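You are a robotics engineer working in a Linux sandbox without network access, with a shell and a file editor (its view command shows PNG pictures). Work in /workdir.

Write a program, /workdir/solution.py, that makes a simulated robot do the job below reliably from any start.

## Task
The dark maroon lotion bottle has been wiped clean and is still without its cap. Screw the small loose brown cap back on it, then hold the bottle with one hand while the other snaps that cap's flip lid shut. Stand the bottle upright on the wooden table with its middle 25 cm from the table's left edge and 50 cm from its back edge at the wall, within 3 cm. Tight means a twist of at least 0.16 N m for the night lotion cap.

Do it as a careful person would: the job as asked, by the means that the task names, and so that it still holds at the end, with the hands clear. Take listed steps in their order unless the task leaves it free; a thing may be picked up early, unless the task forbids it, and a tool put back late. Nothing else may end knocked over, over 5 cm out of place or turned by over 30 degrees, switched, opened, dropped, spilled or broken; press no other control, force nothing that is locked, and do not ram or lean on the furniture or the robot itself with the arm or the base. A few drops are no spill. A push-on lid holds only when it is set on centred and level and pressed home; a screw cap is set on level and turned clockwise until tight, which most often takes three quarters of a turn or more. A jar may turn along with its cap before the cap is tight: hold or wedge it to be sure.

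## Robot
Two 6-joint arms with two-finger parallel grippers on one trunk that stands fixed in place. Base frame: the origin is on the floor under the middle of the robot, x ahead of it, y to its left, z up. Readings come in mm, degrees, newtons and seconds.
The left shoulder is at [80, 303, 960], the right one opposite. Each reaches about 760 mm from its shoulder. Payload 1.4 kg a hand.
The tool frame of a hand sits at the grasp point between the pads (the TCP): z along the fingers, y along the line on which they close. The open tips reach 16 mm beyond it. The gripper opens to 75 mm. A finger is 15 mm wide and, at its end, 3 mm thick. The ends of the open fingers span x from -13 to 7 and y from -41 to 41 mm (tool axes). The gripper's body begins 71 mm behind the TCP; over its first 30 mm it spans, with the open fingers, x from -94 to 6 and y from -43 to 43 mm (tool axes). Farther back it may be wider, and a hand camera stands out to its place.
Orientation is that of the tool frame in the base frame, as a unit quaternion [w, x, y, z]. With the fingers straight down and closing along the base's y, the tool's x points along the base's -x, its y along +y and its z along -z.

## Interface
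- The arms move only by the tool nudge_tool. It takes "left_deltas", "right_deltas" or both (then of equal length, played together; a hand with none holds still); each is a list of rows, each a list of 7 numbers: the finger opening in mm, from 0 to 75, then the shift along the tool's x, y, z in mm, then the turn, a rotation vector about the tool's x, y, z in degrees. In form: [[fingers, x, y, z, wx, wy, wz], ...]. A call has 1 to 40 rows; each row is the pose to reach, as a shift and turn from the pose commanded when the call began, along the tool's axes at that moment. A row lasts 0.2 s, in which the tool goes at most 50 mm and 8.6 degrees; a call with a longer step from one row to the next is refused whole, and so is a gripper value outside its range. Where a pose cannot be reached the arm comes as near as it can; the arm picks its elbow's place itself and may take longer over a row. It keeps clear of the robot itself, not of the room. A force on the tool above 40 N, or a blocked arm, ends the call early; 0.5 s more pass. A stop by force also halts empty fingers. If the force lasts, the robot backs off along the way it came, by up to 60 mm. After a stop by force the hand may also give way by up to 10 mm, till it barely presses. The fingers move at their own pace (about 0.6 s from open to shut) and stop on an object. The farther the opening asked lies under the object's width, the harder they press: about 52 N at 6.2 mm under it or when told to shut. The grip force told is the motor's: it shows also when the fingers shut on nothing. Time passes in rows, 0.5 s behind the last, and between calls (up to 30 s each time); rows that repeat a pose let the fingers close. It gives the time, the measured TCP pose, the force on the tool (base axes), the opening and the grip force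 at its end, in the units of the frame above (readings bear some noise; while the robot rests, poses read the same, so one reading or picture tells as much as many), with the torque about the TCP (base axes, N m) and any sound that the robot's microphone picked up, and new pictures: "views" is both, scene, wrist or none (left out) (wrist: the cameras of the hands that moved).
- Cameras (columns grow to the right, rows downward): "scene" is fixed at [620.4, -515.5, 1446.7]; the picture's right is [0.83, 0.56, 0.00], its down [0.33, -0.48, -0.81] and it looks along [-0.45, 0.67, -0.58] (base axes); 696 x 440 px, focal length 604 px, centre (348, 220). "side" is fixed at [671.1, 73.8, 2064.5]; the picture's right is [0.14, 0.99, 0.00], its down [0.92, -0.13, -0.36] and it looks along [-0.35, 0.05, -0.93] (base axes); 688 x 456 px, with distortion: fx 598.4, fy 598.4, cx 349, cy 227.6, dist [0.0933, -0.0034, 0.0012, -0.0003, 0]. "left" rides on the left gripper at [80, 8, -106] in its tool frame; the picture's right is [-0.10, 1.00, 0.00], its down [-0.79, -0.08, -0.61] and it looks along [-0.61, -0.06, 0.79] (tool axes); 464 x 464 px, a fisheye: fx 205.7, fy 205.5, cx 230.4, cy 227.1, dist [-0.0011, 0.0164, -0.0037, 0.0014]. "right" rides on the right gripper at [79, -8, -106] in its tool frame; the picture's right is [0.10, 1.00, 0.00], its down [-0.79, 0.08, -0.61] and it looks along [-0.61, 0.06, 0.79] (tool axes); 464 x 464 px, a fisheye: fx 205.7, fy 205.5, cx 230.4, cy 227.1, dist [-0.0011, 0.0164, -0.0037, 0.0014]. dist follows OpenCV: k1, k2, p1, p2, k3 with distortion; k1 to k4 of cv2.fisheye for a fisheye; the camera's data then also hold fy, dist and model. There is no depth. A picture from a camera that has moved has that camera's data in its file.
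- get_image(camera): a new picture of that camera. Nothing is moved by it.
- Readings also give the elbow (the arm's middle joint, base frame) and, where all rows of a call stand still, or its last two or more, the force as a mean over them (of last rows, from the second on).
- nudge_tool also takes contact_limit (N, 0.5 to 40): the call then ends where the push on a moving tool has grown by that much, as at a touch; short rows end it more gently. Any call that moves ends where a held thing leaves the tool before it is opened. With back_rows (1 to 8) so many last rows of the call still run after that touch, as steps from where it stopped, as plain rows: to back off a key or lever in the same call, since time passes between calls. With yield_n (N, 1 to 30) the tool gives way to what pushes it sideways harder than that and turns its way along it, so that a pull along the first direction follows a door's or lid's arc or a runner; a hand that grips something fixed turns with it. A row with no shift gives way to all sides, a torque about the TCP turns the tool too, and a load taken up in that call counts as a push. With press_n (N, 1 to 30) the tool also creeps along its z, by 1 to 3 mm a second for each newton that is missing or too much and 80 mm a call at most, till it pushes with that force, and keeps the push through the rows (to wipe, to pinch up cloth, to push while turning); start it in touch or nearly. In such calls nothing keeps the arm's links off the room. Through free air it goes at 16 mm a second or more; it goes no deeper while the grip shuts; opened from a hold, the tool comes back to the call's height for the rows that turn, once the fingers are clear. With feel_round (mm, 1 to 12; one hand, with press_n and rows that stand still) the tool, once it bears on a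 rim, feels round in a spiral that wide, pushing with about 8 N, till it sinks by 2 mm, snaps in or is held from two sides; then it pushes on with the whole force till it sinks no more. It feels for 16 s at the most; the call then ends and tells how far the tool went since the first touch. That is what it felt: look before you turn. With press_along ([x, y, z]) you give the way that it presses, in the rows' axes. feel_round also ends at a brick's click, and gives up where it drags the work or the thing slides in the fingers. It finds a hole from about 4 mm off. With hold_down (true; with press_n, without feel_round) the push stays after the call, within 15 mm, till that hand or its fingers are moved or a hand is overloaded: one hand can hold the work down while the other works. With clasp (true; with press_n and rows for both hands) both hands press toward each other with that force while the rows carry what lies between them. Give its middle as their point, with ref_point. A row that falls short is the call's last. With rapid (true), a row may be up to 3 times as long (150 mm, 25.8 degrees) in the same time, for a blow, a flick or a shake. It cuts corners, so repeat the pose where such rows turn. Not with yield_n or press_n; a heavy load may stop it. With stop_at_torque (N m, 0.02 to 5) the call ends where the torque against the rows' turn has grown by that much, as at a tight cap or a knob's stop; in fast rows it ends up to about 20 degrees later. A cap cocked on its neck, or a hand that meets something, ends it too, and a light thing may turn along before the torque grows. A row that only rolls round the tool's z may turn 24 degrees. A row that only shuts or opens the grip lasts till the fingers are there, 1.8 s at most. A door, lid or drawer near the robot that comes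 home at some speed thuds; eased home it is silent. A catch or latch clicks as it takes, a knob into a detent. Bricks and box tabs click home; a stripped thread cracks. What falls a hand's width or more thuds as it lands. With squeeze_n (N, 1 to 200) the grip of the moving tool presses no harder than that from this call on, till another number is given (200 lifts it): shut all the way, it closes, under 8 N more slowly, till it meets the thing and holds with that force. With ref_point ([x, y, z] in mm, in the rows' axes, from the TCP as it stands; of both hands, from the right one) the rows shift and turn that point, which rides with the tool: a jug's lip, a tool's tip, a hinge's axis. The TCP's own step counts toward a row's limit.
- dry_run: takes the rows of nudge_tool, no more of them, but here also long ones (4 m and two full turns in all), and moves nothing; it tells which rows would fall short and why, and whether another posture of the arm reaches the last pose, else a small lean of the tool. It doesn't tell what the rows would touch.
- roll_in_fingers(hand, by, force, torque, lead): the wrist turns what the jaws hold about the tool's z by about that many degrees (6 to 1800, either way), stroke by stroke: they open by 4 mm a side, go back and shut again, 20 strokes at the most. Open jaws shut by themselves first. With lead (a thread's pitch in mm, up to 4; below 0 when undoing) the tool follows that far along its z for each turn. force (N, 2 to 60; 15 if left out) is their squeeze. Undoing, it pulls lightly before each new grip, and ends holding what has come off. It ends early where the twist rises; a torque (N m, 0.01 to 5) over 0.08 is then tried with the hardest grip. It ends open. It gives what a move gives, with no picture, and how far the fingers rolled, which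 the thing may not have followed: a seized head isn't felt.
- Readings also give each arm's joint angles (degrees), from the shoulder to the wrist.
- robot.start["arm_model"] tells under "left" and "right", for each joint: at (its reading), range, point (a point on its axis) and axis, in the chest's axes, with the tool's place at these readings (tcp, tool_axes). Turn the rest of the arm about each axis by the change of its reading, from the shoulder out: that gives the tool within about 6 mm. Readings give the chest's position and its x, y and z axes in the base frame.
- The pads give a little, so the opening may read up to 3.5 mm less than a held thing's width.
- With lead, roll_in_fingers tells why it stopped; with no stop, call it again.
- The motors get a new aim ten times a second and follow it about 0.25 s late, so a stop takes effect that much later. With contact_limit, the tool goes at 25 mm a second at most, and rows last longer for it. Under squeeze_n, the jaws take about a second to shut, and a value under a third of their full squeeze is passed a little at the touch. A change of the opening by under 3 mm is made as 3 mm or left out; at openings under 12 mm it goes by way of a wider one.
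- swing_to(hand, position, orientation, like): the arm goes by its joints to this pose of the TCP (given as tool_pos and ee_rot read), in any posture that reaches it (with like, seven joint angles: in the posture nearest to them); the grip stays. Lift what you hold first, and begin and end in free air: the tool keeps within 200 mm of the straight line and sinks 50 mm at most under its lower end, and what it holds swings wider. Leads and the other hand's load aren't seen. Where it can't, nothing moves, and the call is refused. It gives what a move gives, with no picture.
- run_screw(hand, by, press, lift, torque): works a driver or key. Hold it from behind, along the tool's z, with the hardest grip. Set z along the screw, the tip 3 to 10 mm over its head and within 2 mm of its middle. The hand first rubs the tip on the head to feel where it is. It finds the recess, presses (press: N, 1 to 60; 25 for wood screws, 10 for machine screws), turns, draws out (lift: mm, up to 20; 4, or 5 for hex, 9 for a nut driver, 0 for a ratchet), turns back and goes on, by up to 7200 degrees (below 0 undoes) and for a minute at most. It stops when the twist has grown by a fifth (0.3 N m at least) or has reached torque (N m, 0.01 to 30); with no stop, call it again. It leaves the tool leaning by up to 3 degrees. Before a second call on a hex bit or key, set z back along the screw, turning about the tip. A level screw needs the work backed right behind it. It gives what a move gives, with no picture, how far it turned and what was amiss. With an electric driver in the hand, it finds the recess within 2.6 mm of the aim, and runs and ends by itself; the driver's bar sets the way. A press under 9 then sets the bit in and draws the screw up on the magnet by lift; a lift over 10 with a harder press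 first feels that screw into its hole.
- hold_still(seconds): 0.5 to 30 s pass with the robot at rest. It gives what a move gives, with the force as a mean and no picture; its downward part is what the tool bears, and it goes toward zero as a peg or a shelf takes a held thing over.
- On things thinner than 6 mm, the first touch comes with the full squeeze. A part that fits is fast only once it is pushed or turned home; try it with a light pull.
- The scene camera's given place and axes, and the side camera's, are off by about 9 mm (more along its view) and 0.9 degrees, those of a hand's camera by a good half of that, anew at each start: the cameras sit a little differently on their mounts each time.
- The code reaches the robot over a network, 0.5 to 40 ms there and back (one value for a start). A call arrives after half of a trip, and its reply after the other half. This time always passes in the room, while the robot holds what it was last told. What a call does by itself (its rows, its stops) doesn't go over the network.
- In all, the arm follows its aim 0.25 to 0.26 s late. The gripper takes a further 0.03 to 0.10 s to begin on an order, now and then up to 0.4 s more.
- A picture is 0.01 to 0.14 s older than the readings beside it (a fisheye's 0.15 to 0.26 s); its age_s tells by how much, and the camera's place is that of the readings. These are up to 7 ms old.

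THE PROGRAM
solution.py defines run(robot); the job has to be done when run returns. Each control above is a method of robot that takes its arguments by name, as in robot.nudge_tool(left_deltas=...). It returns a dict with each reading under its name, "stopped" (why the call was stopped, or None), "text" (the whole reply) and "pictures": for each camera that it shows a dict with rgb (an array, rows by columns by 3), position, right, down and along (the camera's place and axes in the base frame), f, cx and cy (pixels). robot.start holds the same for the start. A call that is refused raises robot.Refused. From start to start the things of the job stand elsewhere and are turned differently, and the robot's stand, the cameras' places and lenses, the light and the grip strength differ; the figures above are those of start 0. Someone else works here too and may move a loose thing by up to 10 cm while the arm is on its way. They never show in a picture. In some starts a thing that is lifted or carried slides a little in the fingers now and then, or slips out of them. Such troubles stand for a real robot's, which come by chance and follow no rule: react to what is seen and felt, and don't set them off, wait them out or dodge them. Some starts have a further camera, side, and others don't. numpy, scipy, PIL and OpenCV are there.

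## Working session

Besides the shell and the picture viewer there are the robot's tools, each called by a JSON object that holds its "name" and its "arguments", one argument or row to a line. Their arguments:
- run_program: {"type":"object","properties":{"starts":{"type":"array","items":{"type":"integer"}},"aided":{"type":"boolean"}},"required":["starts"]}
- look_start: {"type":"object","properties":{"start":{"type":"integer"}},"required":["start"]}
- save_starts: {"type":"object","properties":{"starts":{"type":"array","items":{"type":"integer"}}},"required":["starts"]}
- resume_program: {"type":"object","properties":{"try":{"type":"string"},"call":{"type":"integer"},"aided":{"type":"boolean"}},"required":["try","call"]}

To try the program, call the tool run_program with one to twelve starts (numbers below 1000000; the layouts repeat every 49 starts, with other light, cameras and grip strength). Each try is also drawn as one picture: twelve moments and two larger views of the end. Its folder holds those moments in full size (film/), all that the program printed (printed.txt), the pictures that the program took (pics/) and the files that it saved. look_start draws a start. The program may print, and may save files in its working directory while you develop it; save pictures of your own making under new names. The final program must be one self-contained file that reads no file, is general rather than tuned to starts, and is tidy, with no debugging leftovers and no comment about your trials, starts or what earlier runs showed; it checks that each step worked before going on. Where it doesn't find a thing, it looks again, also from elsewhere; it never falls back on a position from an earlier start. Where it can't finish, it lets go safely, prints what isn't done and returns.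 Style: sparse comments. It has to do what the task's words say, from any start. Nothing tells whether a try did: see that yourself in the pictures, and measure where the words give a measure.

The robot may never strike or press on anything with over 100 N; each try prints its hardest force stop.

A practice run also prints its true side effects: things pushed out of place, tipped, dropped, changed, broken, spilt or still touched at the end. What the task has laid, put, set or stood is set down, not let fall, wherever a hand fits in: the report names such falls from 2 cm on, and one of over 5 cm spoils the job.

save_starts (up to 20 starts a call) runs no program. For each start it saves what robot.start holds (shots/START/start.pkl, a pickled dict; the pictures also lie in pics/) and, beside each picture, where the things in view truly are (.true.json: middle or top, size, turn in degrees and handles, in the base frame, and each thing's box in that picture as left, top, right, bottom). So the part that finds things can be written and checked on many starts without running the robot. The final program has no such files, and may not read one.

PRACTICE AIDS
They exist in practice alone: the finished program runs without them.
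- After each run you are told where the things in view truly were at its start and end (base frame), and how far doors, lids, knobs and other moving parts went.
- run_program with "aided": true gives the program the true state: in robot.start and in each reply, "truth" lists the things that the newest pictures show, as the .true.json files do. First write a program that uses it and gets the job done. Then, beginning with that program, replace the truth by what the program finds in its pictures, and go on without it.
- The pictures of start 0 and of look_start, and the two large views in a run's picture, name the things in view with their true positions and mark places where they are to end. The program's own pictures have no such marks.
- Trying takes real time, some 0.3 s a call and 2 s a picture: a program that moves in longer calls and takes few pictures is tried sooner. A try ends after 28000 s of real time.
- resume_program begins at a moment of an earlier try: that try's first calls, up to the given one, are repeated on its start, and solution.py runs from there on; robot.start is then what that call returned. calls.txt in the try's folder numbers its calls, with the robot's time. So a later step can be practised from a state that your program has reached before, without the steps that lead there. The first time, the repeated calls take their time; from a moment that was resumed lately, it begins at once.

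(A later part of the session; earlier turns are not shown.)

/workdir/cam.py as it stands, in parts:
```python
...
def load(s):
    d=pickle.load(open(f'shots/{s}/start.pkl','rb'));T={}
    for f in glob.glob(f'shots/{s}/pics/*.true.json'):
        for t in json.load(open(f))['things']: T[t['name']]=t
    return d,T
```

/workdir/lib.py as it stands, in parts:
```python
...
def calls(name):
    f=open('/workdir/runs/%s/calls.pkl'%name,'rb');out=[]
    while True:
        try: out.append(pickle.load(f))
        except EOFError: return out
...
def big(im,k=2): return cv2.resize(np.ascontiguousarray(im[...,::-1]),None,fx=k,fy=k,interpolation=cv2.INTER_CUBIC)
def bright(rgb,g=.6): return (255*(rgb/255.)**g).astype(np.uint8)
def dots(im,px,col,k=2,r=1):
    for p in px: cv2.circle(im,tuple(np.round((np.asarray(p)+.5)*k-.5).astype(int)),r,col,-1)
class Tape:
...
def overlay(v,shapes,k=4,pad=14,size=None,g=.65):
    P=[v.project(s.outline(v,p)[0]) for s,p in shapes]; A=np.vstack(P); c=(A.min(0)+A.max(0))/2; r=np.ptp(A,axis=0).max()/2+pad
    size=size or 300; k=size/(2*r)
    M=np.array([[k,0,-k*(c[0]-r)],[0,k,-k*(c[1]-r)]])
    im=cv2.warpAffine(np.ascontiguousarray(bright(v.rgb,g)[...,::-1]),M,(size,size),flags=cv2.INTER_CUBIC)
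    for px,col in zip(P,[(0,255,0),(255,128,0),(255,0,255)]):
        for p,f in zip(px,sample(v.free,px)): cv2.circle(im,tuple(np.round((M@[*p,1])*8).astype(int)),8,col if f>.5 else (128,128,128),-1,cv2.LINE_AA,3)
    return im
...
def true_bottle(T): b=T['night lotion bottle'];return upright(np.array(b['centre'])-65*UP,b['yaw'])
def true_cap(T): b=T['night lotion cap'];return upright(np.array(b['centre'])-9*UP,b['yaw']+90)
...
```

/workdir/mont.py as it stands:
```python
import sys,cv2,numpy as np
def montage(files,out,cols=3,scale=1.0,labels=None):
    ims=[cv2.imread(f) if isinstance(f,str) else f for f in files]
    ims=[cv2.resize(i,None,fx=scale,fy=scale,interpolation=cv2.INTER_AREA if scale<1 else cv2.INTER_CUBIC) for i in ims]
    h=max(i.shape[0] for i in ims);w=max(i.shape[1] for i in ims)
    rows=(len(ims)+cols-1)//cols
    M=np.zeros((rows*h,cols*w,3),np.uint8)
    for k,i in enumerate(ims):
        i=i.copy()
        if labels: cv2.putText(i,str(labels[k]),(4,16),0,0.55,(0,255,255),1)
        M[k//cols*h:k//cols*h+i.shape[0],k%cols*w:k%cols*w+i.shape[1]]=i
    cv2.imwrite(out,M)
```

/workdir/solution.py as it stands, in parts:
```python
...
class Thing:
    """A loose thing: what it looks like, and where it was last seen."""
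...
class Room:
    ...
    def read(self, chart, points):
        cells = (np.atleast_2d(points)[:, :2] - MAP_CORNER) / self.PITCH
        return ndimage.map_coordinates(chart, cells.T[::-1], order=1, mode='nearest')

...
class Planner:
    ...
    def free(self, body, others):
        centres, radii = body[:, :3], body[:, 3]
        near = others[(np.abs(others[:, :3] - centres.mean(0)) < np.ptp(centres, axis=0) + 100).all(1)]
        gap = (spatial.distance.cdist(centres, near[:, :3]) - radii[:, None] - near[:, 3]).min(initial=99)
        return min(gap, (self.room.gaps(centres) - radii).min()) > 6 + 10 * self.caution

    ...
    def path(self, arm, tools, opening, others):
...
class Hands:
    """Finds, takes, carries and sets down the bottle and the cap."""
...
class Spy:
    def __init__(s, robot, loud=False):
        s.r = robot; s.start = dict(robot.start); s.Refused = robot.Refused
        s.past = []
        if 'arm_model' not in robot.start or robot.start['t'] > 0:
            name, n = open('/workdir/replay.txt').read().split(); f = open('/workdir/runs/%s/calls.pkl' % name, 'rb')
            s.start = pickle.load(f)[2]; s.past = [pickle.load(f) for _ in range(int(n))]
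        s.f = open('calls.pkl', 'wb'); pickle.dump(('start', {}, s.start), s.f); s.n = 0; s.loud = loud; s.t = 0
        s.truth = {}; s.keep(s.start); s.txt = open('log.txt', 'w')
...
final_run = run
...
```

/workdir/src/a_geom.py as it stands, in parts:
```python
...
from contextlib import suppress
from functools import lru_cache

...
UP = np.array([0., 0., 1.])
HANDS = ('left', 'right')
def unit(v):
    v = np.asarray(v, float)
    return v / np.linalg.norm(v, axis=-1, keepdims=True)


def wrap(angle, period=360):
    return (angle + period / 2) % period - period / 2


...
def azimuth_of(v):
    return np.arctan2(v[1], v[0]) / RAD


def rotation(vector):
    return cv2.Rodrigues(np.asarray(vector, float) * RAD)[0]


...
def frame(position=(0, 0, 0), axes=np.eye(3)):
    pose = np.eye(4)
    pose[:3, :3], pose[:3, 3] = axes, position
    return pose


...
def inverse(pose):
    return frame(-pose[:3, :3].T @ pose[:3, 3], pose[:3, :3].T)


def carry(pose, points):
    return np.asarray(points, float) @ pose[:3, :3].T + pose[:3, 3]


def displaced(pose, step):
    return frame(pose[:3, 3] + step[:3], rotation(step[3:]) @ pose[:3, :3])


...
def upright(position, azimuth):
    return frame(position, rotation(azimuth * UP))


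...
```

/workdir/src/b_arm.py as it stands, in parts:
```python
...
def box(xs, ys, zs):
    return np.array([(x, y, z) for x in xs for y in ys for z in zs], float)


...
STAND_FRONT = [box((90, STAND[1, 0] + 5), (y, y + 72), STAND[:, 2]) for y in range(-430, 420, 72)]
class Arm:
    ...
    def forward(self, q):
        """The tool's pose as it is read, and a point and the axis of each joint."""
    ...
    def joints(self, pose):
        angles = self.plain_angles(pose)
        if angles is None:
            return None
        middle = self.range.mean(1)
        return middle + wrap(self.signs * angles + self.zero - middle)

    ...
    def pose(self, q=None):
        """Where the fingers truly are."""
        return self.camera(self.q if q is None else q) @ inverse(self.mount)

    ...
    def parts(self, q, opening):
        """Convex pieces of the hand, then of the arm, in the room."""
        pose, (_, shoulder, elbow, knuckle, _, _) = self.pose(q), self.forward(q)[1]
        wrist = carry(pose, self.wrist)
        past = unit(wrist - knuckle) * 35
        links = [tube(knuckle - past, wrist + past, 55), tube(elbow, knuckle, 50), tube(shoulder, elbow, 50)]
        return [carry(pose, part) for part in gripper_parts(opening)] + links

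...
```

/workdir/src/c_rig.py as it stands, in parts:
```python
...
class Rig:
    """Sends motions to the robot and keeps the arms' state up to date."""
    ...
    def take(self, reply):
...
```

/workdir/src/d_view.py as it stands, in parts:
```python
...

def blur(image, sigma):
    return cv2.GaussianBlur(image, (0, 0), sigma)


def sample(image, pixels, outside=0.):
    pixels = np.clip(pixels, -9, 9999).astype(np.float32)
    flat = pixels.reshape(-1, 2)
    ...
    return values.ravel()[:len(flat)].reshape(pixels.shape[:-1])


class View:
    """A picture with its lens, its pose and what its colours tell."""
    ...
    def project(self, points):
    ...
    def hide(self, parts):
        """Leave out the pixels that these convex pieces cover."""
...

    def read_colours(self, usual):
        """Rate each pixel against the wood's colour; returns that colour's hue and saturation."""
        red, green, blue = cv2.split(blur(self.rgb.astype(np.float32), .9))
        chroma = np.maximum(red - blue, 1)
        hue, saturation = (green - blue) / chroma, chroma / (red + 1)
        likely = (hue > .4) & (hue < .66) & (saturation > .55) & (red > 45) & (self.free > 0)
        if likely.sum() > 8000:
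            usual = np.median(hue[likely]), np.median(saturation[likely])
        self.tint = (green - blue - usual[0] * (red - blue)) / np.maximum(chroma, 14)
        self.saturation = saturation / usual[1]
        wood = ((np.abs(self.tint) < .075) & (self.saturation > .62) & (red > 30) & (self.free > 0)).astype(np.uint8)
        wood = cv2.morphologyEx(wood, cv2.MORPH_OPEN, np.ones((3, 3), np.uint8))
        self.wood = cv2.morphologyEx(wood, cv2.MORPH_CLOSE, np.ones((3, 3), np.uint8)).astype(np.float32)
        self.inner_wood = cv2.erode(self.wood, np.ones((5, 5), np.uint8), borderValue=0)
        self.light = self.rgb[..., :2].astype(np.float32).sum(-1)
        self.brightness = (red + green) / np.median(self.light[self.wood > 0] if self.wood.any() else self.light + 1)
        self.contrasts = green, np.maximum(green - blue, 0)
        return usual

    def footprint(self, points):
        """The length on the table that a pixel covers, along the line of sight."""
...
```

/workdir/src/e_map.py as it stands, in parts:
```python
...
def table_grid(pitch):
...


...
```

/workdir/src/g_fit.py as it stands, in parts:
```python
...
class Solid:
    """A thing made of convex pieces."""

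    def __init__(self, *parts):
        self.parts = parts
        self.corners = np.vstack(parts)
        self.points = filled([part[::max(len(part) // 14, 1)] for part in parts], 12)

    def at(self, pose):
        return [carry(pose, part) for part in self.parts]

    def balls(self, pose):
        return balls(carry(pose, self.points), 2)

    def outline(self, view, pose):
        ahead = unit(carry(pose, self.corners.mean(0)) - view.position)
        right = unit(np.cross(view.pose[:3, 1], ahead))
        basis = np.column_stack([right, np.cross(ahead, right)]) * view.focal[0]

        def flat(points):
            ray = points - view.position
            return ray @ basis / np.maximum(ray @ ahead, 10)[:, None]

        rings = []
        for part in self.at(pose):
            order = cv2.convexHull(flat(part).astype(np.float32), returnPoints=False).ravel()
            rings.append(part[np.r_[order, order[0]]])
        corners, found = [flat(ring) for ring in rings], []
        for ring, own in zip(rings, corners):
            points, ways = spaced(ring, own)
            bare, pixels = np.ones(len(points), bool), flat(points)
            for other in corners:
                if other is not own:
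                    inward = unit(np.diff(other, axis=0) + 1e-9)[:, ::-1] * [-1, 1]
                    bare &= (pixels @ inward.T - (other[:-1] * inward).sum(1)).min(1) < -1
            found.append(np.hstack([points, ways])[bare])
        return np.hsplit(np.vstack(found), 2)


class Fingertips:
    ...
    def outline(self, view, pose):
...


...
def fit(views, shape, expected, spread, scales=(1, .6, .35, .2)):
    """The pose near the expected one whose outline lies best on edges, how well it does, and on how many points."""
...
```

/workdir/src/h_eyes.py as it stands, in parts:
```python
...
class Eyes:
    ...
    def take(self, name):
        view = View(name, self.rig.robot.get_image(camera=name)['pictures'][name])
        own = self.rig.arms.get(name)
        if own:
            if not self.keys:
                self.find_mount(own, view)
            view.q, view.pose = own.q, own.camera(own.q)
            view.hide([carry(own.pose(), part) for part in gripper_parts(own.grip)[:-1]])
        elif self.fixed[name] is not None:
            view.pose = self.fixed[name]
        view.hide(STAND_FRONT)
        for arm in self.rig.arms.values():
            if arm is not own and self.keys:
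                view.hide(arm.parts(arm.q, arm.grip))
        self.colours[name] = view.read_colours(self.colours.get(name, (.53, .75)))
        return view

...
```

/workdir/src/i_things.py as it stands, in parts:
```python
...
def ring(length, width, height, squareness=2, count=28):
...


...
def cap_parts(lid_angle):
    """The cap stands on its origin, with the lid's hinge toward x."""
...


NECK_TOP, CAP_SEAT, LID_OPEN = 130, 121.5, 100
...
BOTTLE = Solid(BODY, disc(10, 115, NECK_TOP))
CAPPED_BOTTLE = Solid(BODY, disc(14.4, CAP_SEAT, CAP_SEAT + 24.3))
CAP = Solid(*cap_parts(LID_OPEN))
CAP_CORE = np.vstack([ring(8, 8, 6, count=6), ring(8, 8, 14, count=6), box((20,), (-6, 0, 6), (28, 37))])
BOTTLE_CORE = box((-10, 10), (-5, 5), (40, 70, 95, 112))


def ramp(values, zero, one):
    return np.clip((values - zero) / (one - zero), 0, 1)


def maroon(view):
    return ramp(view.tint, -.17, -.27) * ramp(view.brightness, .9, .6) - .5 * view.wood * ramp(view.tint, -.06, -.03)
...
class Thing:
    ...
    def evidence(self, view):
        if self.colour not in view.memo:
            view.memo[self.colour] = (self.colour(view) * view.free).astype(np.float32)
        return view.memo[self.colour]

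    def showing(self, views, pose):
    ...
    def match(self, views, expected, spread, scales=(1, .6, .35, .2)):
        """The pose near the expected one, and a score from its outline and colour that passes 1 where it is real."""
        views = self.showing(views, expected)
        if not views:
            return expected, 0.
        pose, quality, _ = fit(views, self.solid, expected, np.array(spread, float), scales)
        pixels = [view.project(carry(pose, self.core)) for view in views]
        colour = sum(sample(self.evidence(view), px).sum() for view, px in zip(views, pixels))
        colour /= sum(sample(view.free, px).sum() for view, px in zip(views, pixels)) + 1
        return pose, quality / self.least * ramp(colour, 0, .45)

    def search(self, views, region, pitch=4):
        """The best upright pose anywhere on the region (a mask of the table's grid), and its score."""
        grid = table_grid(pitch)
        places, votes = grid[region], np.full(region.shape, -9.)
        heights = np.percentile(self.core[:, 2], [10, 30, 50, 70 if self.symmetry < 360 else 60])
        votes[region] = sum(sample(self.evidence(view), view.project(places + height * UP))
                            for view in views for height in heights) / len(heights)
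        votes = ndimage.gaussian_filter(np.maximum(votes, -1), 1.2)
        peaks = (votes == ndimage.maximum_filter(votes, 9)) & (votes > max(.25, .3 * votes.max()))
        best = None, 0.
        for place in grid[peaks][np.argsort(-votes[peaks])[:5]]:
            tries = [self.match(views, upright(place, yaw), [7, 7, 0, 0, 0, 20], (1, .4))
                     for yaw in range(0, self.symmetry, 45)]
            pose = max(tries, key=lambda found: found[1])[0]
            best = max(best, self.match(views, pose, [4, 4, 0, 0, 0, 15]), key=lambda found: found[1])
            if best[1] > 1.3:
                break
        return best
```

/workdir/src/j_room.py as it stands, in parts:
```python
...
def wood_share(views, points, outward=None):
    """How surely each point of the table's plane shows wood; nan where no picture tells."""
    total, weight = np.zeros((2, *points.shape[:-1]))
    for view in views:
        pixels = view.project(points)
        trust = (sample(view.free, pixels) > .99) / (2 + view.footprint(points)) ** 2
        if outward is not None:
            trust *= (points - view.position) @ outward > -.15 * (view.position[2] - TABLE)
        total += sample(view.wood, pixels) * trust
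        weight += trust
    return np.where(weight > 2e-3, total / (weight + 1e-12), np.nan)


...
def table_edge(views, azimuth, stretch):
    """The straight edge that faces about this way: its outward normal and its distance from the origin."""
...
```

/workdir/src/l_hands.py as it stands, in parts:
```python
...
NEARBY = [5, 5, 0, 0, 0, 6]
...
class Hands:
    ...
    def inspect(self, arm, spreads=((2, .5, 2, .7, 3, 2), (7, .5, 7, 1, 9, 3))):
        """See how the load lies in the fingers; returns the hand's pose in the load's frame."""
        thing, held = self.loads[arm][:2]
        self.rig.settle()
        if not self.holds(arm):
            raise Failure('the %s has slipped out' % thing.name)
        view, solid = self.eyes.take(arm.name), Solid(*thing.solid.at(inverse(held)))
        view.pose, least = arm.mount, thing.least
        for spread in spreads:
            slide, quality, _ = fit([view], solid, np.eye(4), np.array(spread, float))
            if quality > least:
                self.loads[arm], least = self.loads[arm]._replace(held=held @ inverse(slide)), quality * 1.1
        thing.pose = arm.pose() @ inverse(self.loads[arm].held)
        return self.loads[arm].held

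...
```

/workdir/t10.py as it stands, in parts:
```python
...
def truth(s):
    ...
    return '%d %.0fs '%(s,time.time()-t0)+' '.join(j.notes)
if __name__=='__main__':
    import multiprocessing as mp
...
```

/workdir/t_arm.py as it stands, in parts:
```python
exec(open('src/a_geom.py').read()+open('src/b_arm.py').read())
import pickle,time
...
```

```bash
cd /workdir; cat > rp.py <<'E'
"""offline replay of a logged run with the code it ran with; collects the views of Thing.match calls"""
import sys,pickle,os,glob,types,io
def replay(run,hook=None,code=None):
    src=open(code or '/workdir/runs/%s/solution.py'%run).read()
    m=types.ModuleType('sol');exec(src,m.__dict__)
    C=[];f=open('/workdir/runs/%s/calls.pkl'%run,'rb')
    while True:
        try:C.append(pickle.load(f))
        except EOFError:break
    class End(BaseException):pass
    class R:
        start=C[0][2];Refused=ValueError;n=0;truth={}
        def __getattr__(s,name):
            def call(**k):
                s.n+=1
                if s.n>=len(C) or C[s.n][0]!=name: raise End()
                for t in C[s.n][2].get('truth') or []: s.truth[t['name']]=t
                return C[s.n][2]
            return call
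    r=R()
    if hook:hook(m,r)
    try:m.final_run(r)
    except End:pass
    return m,r,len(C)
def collect(run):
    out=[];keys=[]
    def hook(m,r):
        def lean(v): return dict(name=v.name,rgb=v.rgb,pose=v.pose,free=v.free.astype('uint8'),focal=v.focal,centre=v.centre,fisheye=v.fisheye,dist=v.dist,usual=J[0].eyes.colours[v.name])
        J=[]
        f=m.Hands.spot
        def spot(s,thing,views):
            J[:]=[s]
            if len(views)==1 and thing.pose is not None: out.append((r.n,thing.name,thing.solid is m.CAPPED_BOTTLE,thing.pose,lean(views[0]),dict(r.truth)))
            return f(s,thing,views)
        m.Hands.spot=spot
        g=m.Hands.survey
        def survey(s):
            J[:]=[s];h=m.Room
            def room(views,things): keys.extend([[lean(v) for v in views],[t.pose for t in things],dict(r.truth),s.goal]);return h(views,things)
            m.Room=room;g(s);m.Room=h
        m.Hands.survey=survey
    so=sys.stdout;sys.stdout=io.StringIO()
    m,r,n=replay(run,hook);sys.stdout=so
    pickle.dump((keys,out),open('/workdir/v/ds_%s.pkl'%run,'wb'));return run,r.n,n,len(out)
if __name__=='__main__':
    import multiprocessing as mp
    runs=[os.path.basename(p) for a in sys.argv[1:] for p in sorted(glob.glob('/workdir/runs/%s*'%a))]
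    with mp.Pool(2) as p:
        for x in p.imap(collect,runs):print(x,flush=True)
E
export OMP_NUM_THREADS=1 OPENBLAS_NUM_THREADS=1; time python3 rp.py 021; grep -h inspect runs/021*/log.txt | awk '{gsub(/[\[\]]/,"");m=0;for(i=4;i<=9;i++){a=$i<0?-$i:$i;if(a>m)m=a};if(m>2.5)print}' | cut -c1-140; tail -12 runs/021_start100/log.txt | cut -c1-150
```

```text
('021_start100', 245, 246, 25)
('021_start101', 274, 275, 29)
('021_start102', 270, 271, 25)
('021_start103', 110, 111, 11)
('021_start106', 83, 84, 15)
('021_start107', 229, 230, 19)
('021_start108', 256, 257, 20)
('021_start7', 234, 235, 19)
266 329    inspect  0.7 -0.2  5.2  0.6  2.9 -1.  g 34.60 (665.6 -30.0 746.9 y-25 t0.3) T(663 -30 752 y152 t4)
77 105    inspect  5.5 -0.2 12.4  0.1  0.4 -0.5 g 34.00 (398.1 98.9 750.3 y-19 t0.7) T(406 96 750 y162 t1)
42 63    inspect -0.1  0.8 -0.5 -0.1 -0.   3.7 g 29.60 (393.5 135.5 750.5 y3 t0.1) T(401 139 750 y3 t1)
[219 280]    spot bottle 1.46 (391.8 101.6 750.1 y157 t0.0) T(383 102 750 y157 t0)
[222 283]    spot bottle 1.54 (390.6 101.6 750.1 y156 t0.0) T(383 102 750 y157 t0)
[225 286]    spot bottle 1.55 (390.8 101.9 750.1 y157 t0.0) T(383 102 750 y157 t0)
[228 289]    spot bottle 1.53 (390.5 101.5 750.1 y157 t0.0) T(383 102 750 y157 t0)
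[231 292]    inspect [-0.1 -0.3  0.6  0.2 -0.2  0.6] g 34.50 (390.7 101.3 749.5 y156 t0.3) T(383 102 750 y157 t0)
[231 292]    grip 34.50 vs plan [-1.  -0.3  0.2  0.4  0.1  1.1]
[231 292] bring left (552.8 100.0 750.0 y158 t0.0)
[237 298]    inspect [-0.7 -0.1  2.3  0.1 -1.5  0.4] g 34.50 (547.1 103.7 760.2 y158 t0.2) T(539 103 762 y159 t2)
[239 300] let_go
[244 306]    spot bottle 1.31 (544.5 103.8 750.0 y157 t0.0) T(536 104 750 y159 t0)
[245 309] withdraw
[245 309] withdraw
real	1m29.204s
user	2m41.864s
sys	0m2.760s
```

```bash
cd /workdir; cat > t14.py <<'E'
from lib import *
import re
np.set_printoptions(precision=2)
for run in ['019_start6']+[os.path.basename(p) for p in sorted(glob.glob('runs/021*'))]:
    t=Tape(run);g=Rig(t);L=open('runs/%s/log.txt'%run).read().split('\n')
    br=[(int(re.match(r'\[(\d+)',l).group(1)),l.split()[3]) for k,l in enumerate(L) if ' bring ' in l and 'g 34' in ''.join(L[k-2:k])]
    cmd={h:a.read for h,a in g.arms.items()}
    for i,(n,kw,r) in enumerate(t.C):
        if 'left_tool_pos' in r: g.take(r)
        for h in HANDS:
            if n=='nudge_tool' and h+'_deltas' in kw:
                row=kw[h+'_deltas'][-1];cmd[h]=cmd[h]@frame(row[1:4],rotation(row[4:]))
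            if n=='swing_to' and kw['hand']==h:
                w,x,y,z=kw['orientation'];cmd[h]=frame(kw['position'],Rotation.from_quat([x,y,z,w]).as_matrix())
        for k,h in br:
            if i==k+3:
                a=g.arms[h];pose,p,ax=a.forward(a.q);lever=np.cross(ax,pose[:3,3]-p)@-UP/1000
                print(run[4:],h[0],'dq',(a.q-a.joints(cmd[h]))[1:4],'lever',lever[1:4],'dx',(a.read-cmd[h])[:3,3].round(1),'F',a.force)
E
python3 t14.py
```

```text
start6 r dq [-0.59  0.26  0.72] lever [0.49 0.24 0.02] dx [ 0.6 -2.3  3.9] F [-1.3 -4.9  1.7]
start6 l dq [-0.26  0.62  0.25] lever [0.52 0.33 0.09] dx [-3.5  1.1 -1.7] F [-5.5  2.5 -1.8]
start100 l dq [ 1.21 -0.22  0.61] lever [0.36 0.24 0.01] dx [-3.2  1.3 -6.8] F [ 3.5 -2.4 -1.4]
start100 l dq [-0.18  0.57  0.59] lever [0.5  0.31 0.07] dx [-5.   1.  -2.3] F [-5.6  2.8 -2.6]
start101 l dq [0.99 0.21 0.49] lever [0.37 0.3  0.08] dx [-5.1  1.1 -8.2] F [ 3.1 -3.7 -1.2]
start101 l dq [0.09 0.08 1.75] lever [0.67 0.44 0.2 ] dx [-4.5  0.7 -8. ] F [-6.6  3.7 -0.3]
start102 l dq [ 0.88 -0.02  0.52] lever [0.37 0.25 0.02] dx [-2.3  3.1 -5.8] F [ 4.2 -2.8 -2.3]
start102 l dq [-0.95  2.02 -0.85] lever [0.45 0.26 0.02] dx [-4.   2.8 -1.6] F [-6.2  2.  -1.6]
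start107 r dq [-0.94  1.43 -0.99] lever [0.5  0.28 0.04] dx [ 0.2 -2.5  0.7] F [-1.6 -6.9 -0.6]
start108 l dq [1.15 0.05 0.62] lever [0.37 0.3  0.08] dx [-4.3  2.2 -8.6] F [ 3.6 -1.7 -0.9]
start7 l dq [-0.34  1.    0.04] lever [0.51 0.34 0.1 ] dx [-4.8  0.9 -3.1] F [-5.2  1.3 -0.9]
```

```bash
cd /workdir; python3 - <<'E'
def sub(f,a,b):
    s=open(f).read(); assert s.count(a)==1,(f,a,s.count(a)); open(f,'w').write(s.replace(a,b))
sub('src/d_view.py','''        self.contrasts = green, np.maximum(green - blue, 0)
''','''        self.contrasts = green, np.maximum(green - blue, 0)
        self.glare = (ramp(self.saturation, .55, .35) * ramp(self.brightness, .35, .6)).astype(np.float32)
''')
sub('src/d_view.py','''    def read_colours(self, usual):''','''    def without(self, parts):
        view = copy(self)
        view.free = self.free.copy()
        view.hide(parts)
        return view

    def read_colours(self, usual):''')
sub('src/i_things.py','''def ramp(values, zero, one):
    return np.clip((values - zero) / (one - zero), 0, 1)


''','')
sub('src/d_view.py','''def blur(image, sigma):''','''def ramp(values, zero, one):
    return np.clip((values - zero) / (one - zero), 0, 1)


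def blur(image, sigma):''')
sub('src/a_geom.py','from functools import','from copy import copy\nfrom functools import')
sub('src/i_things.py','''            view.memo[self.colour] = (self.colour(view) * view.free).astype(np.float32)
        return view.memo[self.colour]
''','''            view.memo[self.colour] = (self.colour(view) * (1 - view.glare)).astype(np.float32)
        return view.memo[self.colour] * view.free
''')
sub('src/i_things.py','''        colour /= sum(sample(view.free, px).sum() for view, px in zip(views, pixels)) + 1
''','''        colour /= sum(sample(view.free * (1 - .85 * view.glare), px).sum() for view, px in zip(views, pixels)) + 1
''')
sub('src/i_things.py','BOTTLE_CORE = box((-10, 10), (-5, 5), (40, 70, 95, 112))','BOTTLE_CORE = np.vstack([box((-10, 10), (-5, 5), (40, 70, 95, 112)), box((-19, 19), (-5, 5), (60, 85, 105))])')
sub('src/i_things.py','''        votes[region] = sum(sample(self.evidence(view), view.project(places + height * UP))
                            for view in views for height in heights) / len(heights)
''','''        votes[region] = sum(sample(self.evidence(view), view.project(places + heights[:, None, None] * UP)).mean(0)
                            for view in views)
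''')
sub('src/h_eyes.py','''        view.hide(STAND_FRONT)
''','''        view.unmasked = view.free.copy()
        view.hide(STAND_FRONT)
''')
E
cat >> lib.py <<'E'
def fat(d):
    v=View.__new__(View);v.__dict__.update(d);v.free=d['free'].astype(np.float32);v.memo={};v.q=None;v.read_colours(d['usual']);return v
def things(): return dict(bottle=Thing('bottle', BOTTLE, BOTTLE_CORE, maroon, 180, .4),cap=Thing('cap', CAP, CAP_CORE, brown, 360, .3))
def pmap(f,items):
    import multiprocessing as mp
    with mp.Pool(2) as p: return p.map(f,items,1)
E
cat > t15.py <<'E'
from lib import *
def one(f):
    keys,out=pickle.load(open(f,'rb'));res=[]
    for n,name,capped,pose,d,T in out:
        th=things()[name];v=fat(d)
        if capped: th.solid=CAPPED_BOTTLE
        tp=(true_cap if name=='cap' else true_bottle)(T)
        if np.linalg.norm(tp[:3,3]-pose[:3,3])>25: continue
        p,s=th.match([v],pose,NEARBY);px=v.project(carry(p,th.core))
        q=fit([v],th.solid,pose,np.array(NEARBY,float))[1]/th.least
        res.append((f[9:-4],n,name,s,q,wrap(azimuth_of(p[:3,0])-azimuth_of(tp[:3,0]),th.symmetry)))
    return res
R=sum(pmap(one,sorted(glob.glob('v/ds_*'))),[])
for name in 'bottle','cap':
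    r=sorted([x for x in R if x[2]==name],key=lambda x:x[3]);print(name,len(r),np.percentile([x[3] for x in r],[10,50,90]).round(2).tolist())
    for x in r[:7]:print('  %s %d %s s%.2f q%.2f yaw %.0f'%x)
    print('  yaw worst',sorted([round(x[5]) for x in r],key=abs)[-6:])
E
export OMP_NUM_THREADS=1 OPENBLAS_NUM_THREADS=1; time python3 t15.py
```

```text
bottle 95 [1.29, 1.51, 1.66]
  start102 243 bottle s0.85 q1.14 yaw -1
  start101 241 bottle s0.90 q1.20 yaw -1
  start108 237 bottle s1.01 q1.18 yaw -5
  start108 248 bottle s1.09 q1.24 yaw -1
  start108 226 bottle s1.13 q1.22 yaw -1
  start108 215 bottle s1.21 q1.26 yaw -1
  start100 212 bottle s1.21 q1.29 yaw 1
  yaw worst [-3, -3, 3, -5, -5, 7]
cap 65 [1.14, 1.37, 1.76]
  start106 75 cap s0.68 q0.72 yaw -13
  start106 39 cap s0.73 q0.73 yaw -9
  start106 57 cap s0.79 q0.79 yaw -6
  start106 33 cap s1.00 q1.34 yaw -0
  start106 54 cap s1.01 q1.01 yaw -1
  start107 39 cap s1.06 q1.06 yaw 0
  start106 36 cap s1.12 q1.12 yaw -7
  yaw worst [-6, 6, -7, -9, -11, -13]
real	0m4.699s
user	0m7.192s
sys	0m0.381s
```

```bash
cd /workdir; cat > t16.py <<'E'
from lib import *
ims=[]
for a in sys.argv[1:]:
    run,k=a.split(':');keys,out=pickle.load(open(glob.glob('v/ds_*%s.pkl'%run)[-1],'rb'))
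    for n,name,capped,pose,d,T in out:
        if n==int(k):
            th=things()[name];v=fat(d)
            if capped: th.solid=CAPPED_BOTTLE
            p,s=th.match([v],pose,NEARBY);ims.append(overlay(v,[(th.solid,p)],size=250));break
montage(ims,'v/a.png',6)
E
python3 t16.py start106:75 start106:39 start106:36 start106:33 start102:243 start108:237
```

```text
(no output)
```

View /workdir/v/a.png

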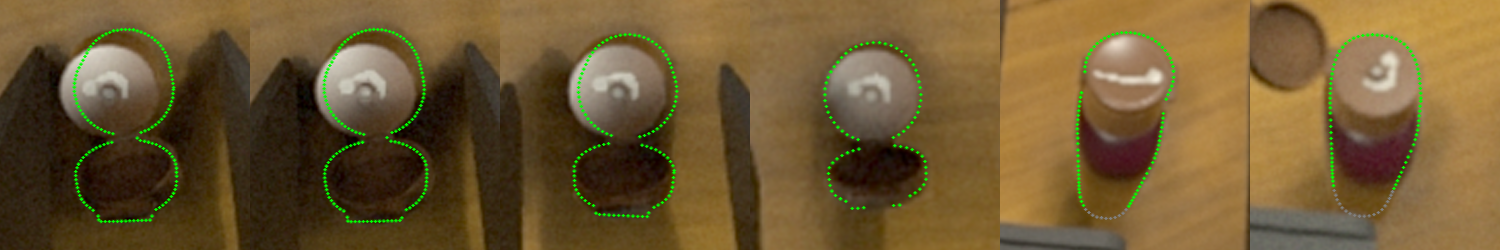

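```bash
cd /workdir; cat > t17.py <<'E'
from lib import *
ims=[[],[],[],[]]
for f in sorted(glob.glob('v/ds_*')):
    keys,out=pickle.load(open(f,'rb'))
    o=[x for x in out if x[1]=='cap'];n,name,capped,pose,d,T=o[2] if 'start106' in f else o[-1]
    v=fat(d);c=v.project(carry(pose,(8,0,18))).astype(int);w=np.s_[c[1]-50:c[1]+50,c[0]-40:c[0]+40]
    r,g,b=cv2.split(blur(v.rgb.astype(np.float32),.9))
    def G(x): return cv2.cvtColor(np.clip(x[w],0,255).astype(np.uint8),cv2.COLOR_GRAY2BGR)
    ims[0].append(bright(v.rgb[w])[...,::-1].copy());ims[1].append(G(np.log((g+6)/(b+6))*220));ims[2].append(G(128+v.tint*500));ims[3].append(G(v.saturation*200))
montage(sum(ims,[]),'v/a.png',8,2)
E
python3 t17.py
```

```text
(no output)
```

View /workdir/v/a.png

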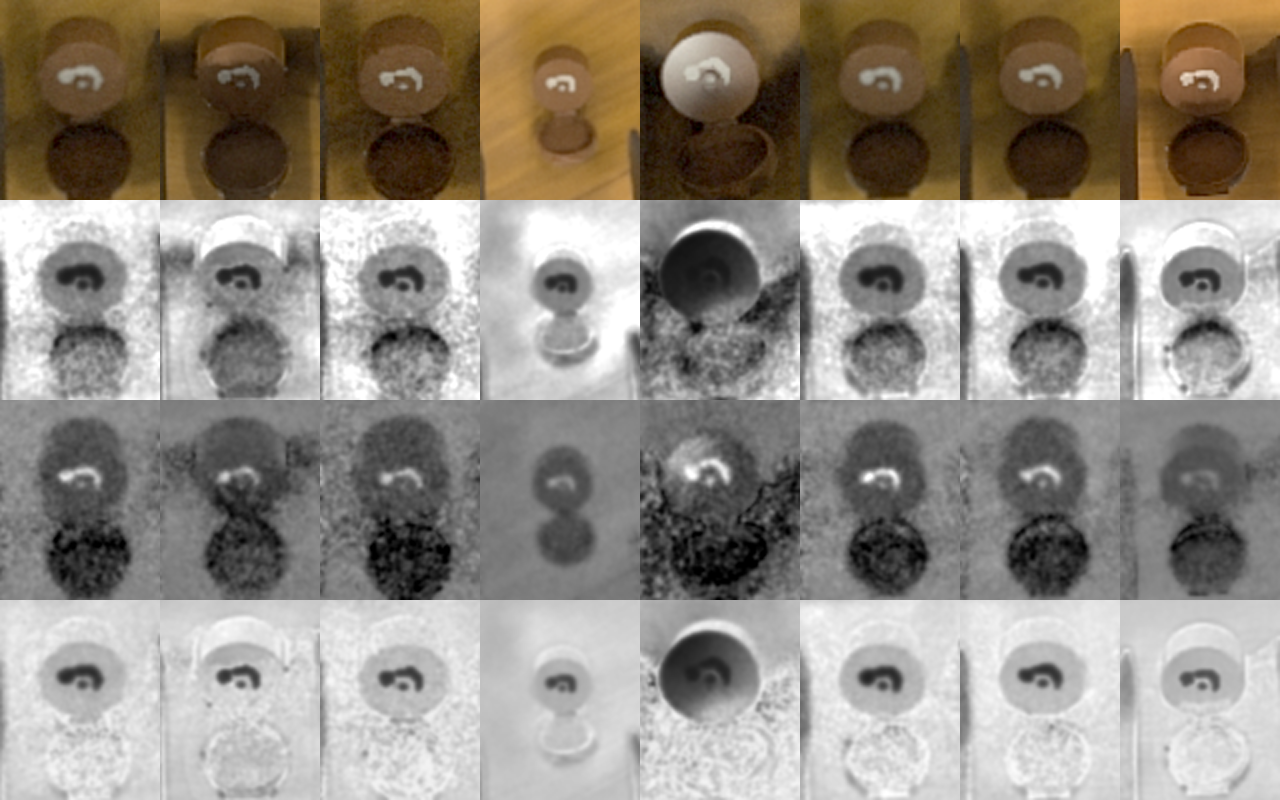

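```bash
cd /workdir; cat > t15.py <<'E'
from lib import *
def one(f):
    keys,out=pickle.load(open(f,'rb'));res=[]
    for n,name,capped,pose,d,T in out:
        th=things()[name];v=fat(d)
        if capped: th.solid=CAPPED_BOTTLE
        tp=(true_cap if name=='cap' else true_bottle)(T)
        if np.linalg.norm(tp[:3,3]-pose[:3,3])>25: continue
        rng=np.random.default_rng(n);p,s=th.match([v],displaced(pose,np.r_[rng.normal(size=2)*2,0,0,0,rng.normal()*3]),NEARBY)
        neg=0
        if n%3==0 and len(sys.argv)>1:
            o=things()['bottle' if name=='cap' else 'cap'];op=(true_bottle if name=='cap' else true_cap)(T);op[:2,3]+=(p-tp)[:2,3]
            reg=np.linalg.norm(table_grid(4)-p[:3,3],axis=-1)<300
            neg=th.search([v.without([(q-q.mean(0))*1.3+q.mean(0) for q in th.solid.at(p)]+o.solid.at(op))],reg)[1]
        res.append([f[9:-4],n,name,s,wrap(azimuth_of(p[:3,0])-azimuth_of(tp[:3,0]),th.symmetry),(p-tp)[:2,3],tuple(tp[:2,3]),neg])
    for r in res: r.append(np.linalg.norm(r[5]-np.median([x[5] for x in res if np.linalg.norm(np.subtract(x[6],r[6]))<100],0)))
    return res
R=sum(pmap(one,sorted(glob.glob('v/ds_*'))),[])
for name in 'bottle','cap':
    r=sorted([x for x in R if x[2]==name],key=lambda x:x[3]);print(name,len(r),np.percentile([x[3] for x in r],[10,50,90]).round(2).tolist(),'dev',np.percentile([x[-1] for x in r],[50,75,90,97,100]))
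    print('  low',*['%s:%d %.2f'%(x[0][5:],x[1],x[3]) for x in r[:6]])
    print('  dev',*['%s:%d %.1f'%(x[0][5:],x[1],x[-1]) for x in sorted(r,key=lambda x:-x[-1])[:6]])
    print('  neg',*['%s:%d %.2f'%(x[0][5:],x[1],x[7]) for x in sorted(r,key=lambda x:-x[7])[:6]])
    print('  yaw rms %.1f'%np.std([x[4] for x in r]),sorted([round(x[4]) for x in r],key=abs)[-6:])
E
export OMP_NUM_THREADS=1 OPENBLAS_NUM_THREADS=1; python3 t15.py 1; python3 - <<'E'
def sub(f,a,b):
    s=open(f).read(); assert s.count(a)==1,(f,a,s.count(a)); open(f,'w').write(s.replace(a,b))
sub('src/d_view.py','''        self.contrasts = green, np.maximum(green - blue, 0)
''','''        gloss = (blue - (1 - usual[1]) * red) / (red + 25)
        self.contrasts = green, np.maximum(green - blue, 0), np.float32(1000 * np.exp(-3.3 * np.clip(gloss, -.05, 1)))
''')
sub('src/g_fit.py','''    """A thing made of convex pieces."""

    def __init__(self, *parts):
        self.parts = parts
''','''    """A thing made of convex pieces; the rim of a glossy face on the first piece shows like its outline."""

    def __init__(self, *parts, face=None):
        self.parts, self.face = parts, face
''')
sub('src/g_fit.py','''    def balls(self, pose):''','''    def placed(self, pose):
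        return Solid(*self.at(pose), face=None if self.face is None else carry(pose, self.face))

    def balls(self, pose):''')
sub('src/g_fit.py','''        rings = []
        for part in self.at(pose):
            order''','''        rings, parts = [], self.at(pose)
        if self.face is not None:
            face = carry(pose, self.face)
            parts += [face] * int(unit(face.mean(0) - parts[0].mean(0)) @ ahead < -.3)
        for part in parts:
            order''')
sub('src/g_fit.py','''        for ring, own in zip(rings, corners):''','''        for k, (ring, own) in enumerate(zip(rings, corners)):''')
sub('src/g_fit.py','''            for other in corners:
                if other is not own:''','''            for other in corners[k == len(self.parts):len(self.parts)]:
                if other is not own:''')
sub('src/i_things.py','CAP = Solid(*cap_parts(LID_OPEN))','CAP = Solid(*cap_parts(LID_OPEN), face=ring(14.2, 14.2, 17.8))')
sub('src/l_hands.py','Solid(*thing.solid.at(inverse(held)))','thing.solid.placed(inverse(held))')
E
python3 t15.py 1
```

```text
bottle 95 [1.29, 1.51, 1.66] dev [0.5 0.8 1.4 6.  7.2]
  low 102:243 0.86 101:241 0.91 108:237 1.01 108:248 1.11 108:226 1.14 108:215 1.20
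  dev 108:226 7.2 108:215 7.0 108:248 6.3 108:237 6.0 101:245 4.3 101:117 1.8
  neg 107:84 0.78 108:237 0.44 102:243 0.00 101:241 0.00 108:248 0.00 108:226 0.00
  yaw rms 1.8 [-3, 3, 3, 6, 7, -7]
cap 65 [1.14, 1.37, 1.76] dev [0.4 0.8 1.3 2.5 3.9]
  low 106:75 0.64 106:39 0.74 106:57 0.76 106:33 0.99 106:54 1.00 107:39 1.06
  dev 106:72 3.9 100:45 3.0 106:75 2.4 106:39 2.2 101:129 1.7 106:36 1.6
  neg 102:120 1.36 102:117 1.35 106:51 1.23 102:123 1.01 106:33 0.68 100:45 0.53
  yaw rms 3.1 [-7, 8, 8, -11, -11, -11]
bottle 95 [1.3, 1.51, 1.66] dev [0.5 0.9 1.4 6.  7.2]
  low 102:243 0.89 101:241 0.98 108:237 1.12 108:248 1.13 108:226 1.16 108:215 1.21
  dev 108:226 7.2 108:215 7.1 108:248 6.3 108:237 6.0 101:245 4.3 107:33 2.1
  neg 107:84 0.79 108:237 0.77 102:243 0.00 101:241 0.00 108:248 0.00 108:226 0.00
  yaw rms 2.0 [-4, -5, -5, 7, -7, -9]
cap 65 [1.41, 1.52, 1.8] dev [0.3 0.5 0.9 1.4 1.9]
  low 107:39 1.21 101:129 1.24 100:45 1.35 107:106 1.37 108:39 1.39 100:103 1.40
  dev 101:62 1.9 100:65 1.4 101:129 1.4 101:42 1.1 101:33 1.1 108:109 1.0
  neg 102:117 1.40 102:120 1.33 102:123 0.88 106:75 0.88 7:39 0.68 106:39 0.66
  yaw rms 2.1 [2, 2, 2, 3, 10, -12]
```

```bash
cd /workdir; cat > t16.py <<'E'
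from lib import *
ims=[]
for a in sys.argv[1:]:
    run,k=a.split(':');keys,out=pickle.load(open(glob.glob('v/ds_*%s.pkl'%run)[-1],'rb'))
    for n,name,capped,pose,d,T in out:
        if n==int(k):
            th=things()[name];v=fat(d)
            p,s=th.match([v],pose,NEARBY);tp=(true_cap if name=='cap' else true_bottle)(T)
            o=things()['bottle' if name=='cap' else 'cap'];op=(true_bottle if name=='cap' else true_cap)(T);op[:2,3]+=(p-tp)[:2,3]
            reg=np.linalg.norm(table_grid(4)-p[:3,3],axis=-1)<300
            f,s=th.search([v.without([(q-q.mean(0))*1.3+q.mean(0) for q in th.solid.at(p)]+o.solid.at(op))],reg)
            print(a,f[:3,3],s,p[:3,3]);ims.append(overlay(v,[(th.solid,f),(th.solid,p)],size=300));break
montage(ims,'v/a.png',6)
E
python3 t16.py start102:117 start102:120 start106:75 start107:84
```

```text
start102:117 [324.1 147.2 750. ] 1.3982962 [448.8 228.3 750. ]
start102:120 [284.9 193.8 750. ] 1.3317176 [448.6 228.  750. ]
start106:75 [279.6  69.6 750. ] 0.89056796 [263.3  50.9 750. ]
start107:84 [646.1   5.7 750. ] 0.7994905 [405.7 100.7 750. ]
```

View /workdir/v/a.png

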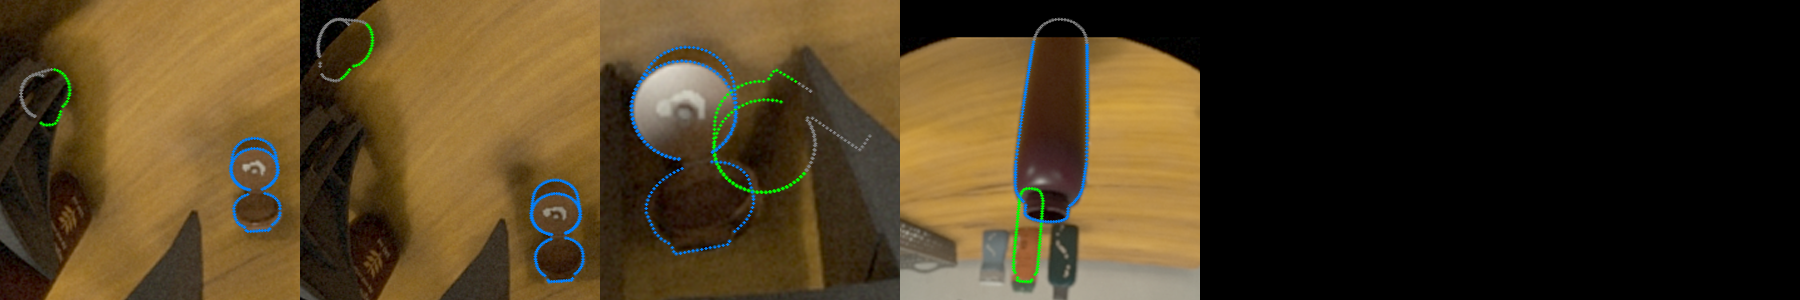

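```bash
cd /workdir; cat > t18.py <<'E'
from lib import *
def load():
    for f in sorted(glob.glob('v/ds_*')):
        (V,P,T,goal),_=pickle.load(open(f,'rb'));yield f[5:-4],[fat(d) for d in V],P,T
def one(x):
    name,V,P,T=x
    if 'wooden table' not in T: return name
    tb=T['wooden table'];F=upright(tb['top'],tb['yaw']);G=carry(F,(-380,3,0))
    off=(P[0][:3,3]-true_bottle(T)[:3,3]+P[1][:3,3]-true_cap(T)[:3,3])/2
    b=tb['yaw']+90
    left,lo=table_edge(V,b+90,(-1300,400));back,bo=table_edge(V,b,(lo-750,lo-20))
    g=G+off
    return '%s yaw%d off %s  left %.1f back %.1f  ang %.1f %.1f'%(name,tb['yaw'],off[:2],lo-left@g-250,bo-back@g-500,wrap(azimuth_of(left)-b-90),wrap(azimuth_of(back)-b))
for x in load(): print(one(x))
E
export OMP_NUM_THREADS=1 OPENBLAS_NUM_THREADS=1; python3 t18.py; python3 - <<'E'
from lib import *
ims=[]
for s in ('106','108'):
    (V,P,T,goal),_=pickle.load(open('v/ds_021_start%s.pkl'%s,'rb'));V=[fat(d) for d in V]
    tb=T['wooden table'];F=upright(tb['top'],tb['yaw']);off=P[0][:3,3]-true_bottle(T)[:3,3]
    pts=carry(F,[(u,503,0) for u in range(-630,100,30)])+off
    V=sorted([v for v in V if v.fisheye],key=lambda v:v.footprint(pts[8:9])[0])[:2]
    for v in V:
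        px=v.project(pts);c=px[8].astype(int);im=bright(v.rgb,.8).copy();im[(v.wood==0)&(cv2.dilate(v.wood,np.ones((3,3)))>0)]=(0,0,255)
        im=big(im,4);dots(im,px,(0,255,0),4,2);c=np.clip(c,(50,30),(410,430))*4;ims.append(im[c[1]-120:c[1]+120,c[0]-200:c[0]+200]);print(v.name,v.position,v.footprint(pts[8:9]))
montage(ims,'v/a.png',4)
E
```

```text
021_start100 yaw-90 off [ 8.1 -0.4]  left 0.5 back -5.2  ang -0.2 0.4
021_start101 yaw-135 off [2.4 1.3]  left -1.1 back -2.9  ang -0.4 -0.1
021_start102 yaw-90 off [0.9 0.1]  left -0.7 back -10.6  ang 0.1 1.1
021_start103 yaw-90 off [6.9 0.2]  left -0.0 back -3.2  ang -0.2 -0.0
021_start106 yaw-90 off [-3.5  1.6]  left 0.3 back -15.1  ang -0.0 0.1
021_start107 yaw-90 off [-4.8  2.7]  left 3.8 back -6.7  ang 0.3 0.3
021_start108 yaw-90 off [-7.7 -4.1]  left -1.0 back -11.8  ang -0.5 0.6
021_start7 yaw-90 off [-2.  4.]  left 0.8 back -4.0  ang 0.4 0.4
left [ 440.7  174.4 1000.3] [7.3]
left [ 343.2   56.2 1038.2] [8.8]
left [ 418.3  165.4 1008.7] [10.]
right [ 437.6 -209.8 1001.1] [10.9]
```

View /workdir/v/a.png

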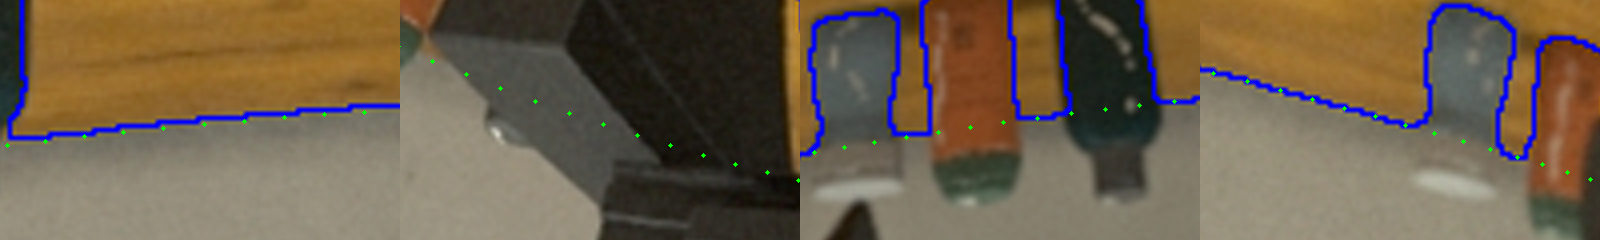

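```bash
cd /workdir; python3 - <<'E'
def sub(f,a,b):
    s=open(f).read(); assert s.count(a)==1,(f,a,s.count(a)); open(f,'w').write(s.replace(a,b))
sub('src/d_view.py','''        self.light = self.rgb''','''        half_blurred = chroma > .6 * cv2.dilate(chroma * self.wood, np.ones((7, 7), np.uint8))
        self.whole_wood = np.maximum(cv2.dilate(self.wood, np.ones((5, 5), np.uint8)) * half_blurred, self.inner_wood)
        self.light = self.rgb''')
sub('src/j_room.py',"total += sample(view.wood, pixels) * trust","total += sample(view.whole_wood, pixels) * trust")
E
python3 t18.py
```

```text
021_start100 yaw-90 off [ 8.1 -0.4]  left -0.6 back -7.2  ang -0.2 0.2
021_start101 yaw-135 off [2.4 1.3]  left -1.7 back -4.1  ang -0.5 -0.1
021_start102 yaw-90 off [0.9 0.1]  left -1.0 back -10.3  ang -0.1 0.7
021_start103 yaw-90 off [6.9 0.2]  left -1.3 back -4.7  ang -0.1 -0.2
021_start106 yaw-90 off [-3.5  1.6]  left -0.4 back -15.5  ang 0.0 -0.2
021_start107 yaw-90 off [-4.8  2.7]  left 3.2 back -7.8  ang 0.2 0.5
021_start108 yaw-90 off [-7.7 -4.1]  left -2.1 back -11.1  ang -0.6 0.1
021_start7 yaw-90 off [-2.  4.]  left 0.2 back -4.6  ang 0.4 0.4
```

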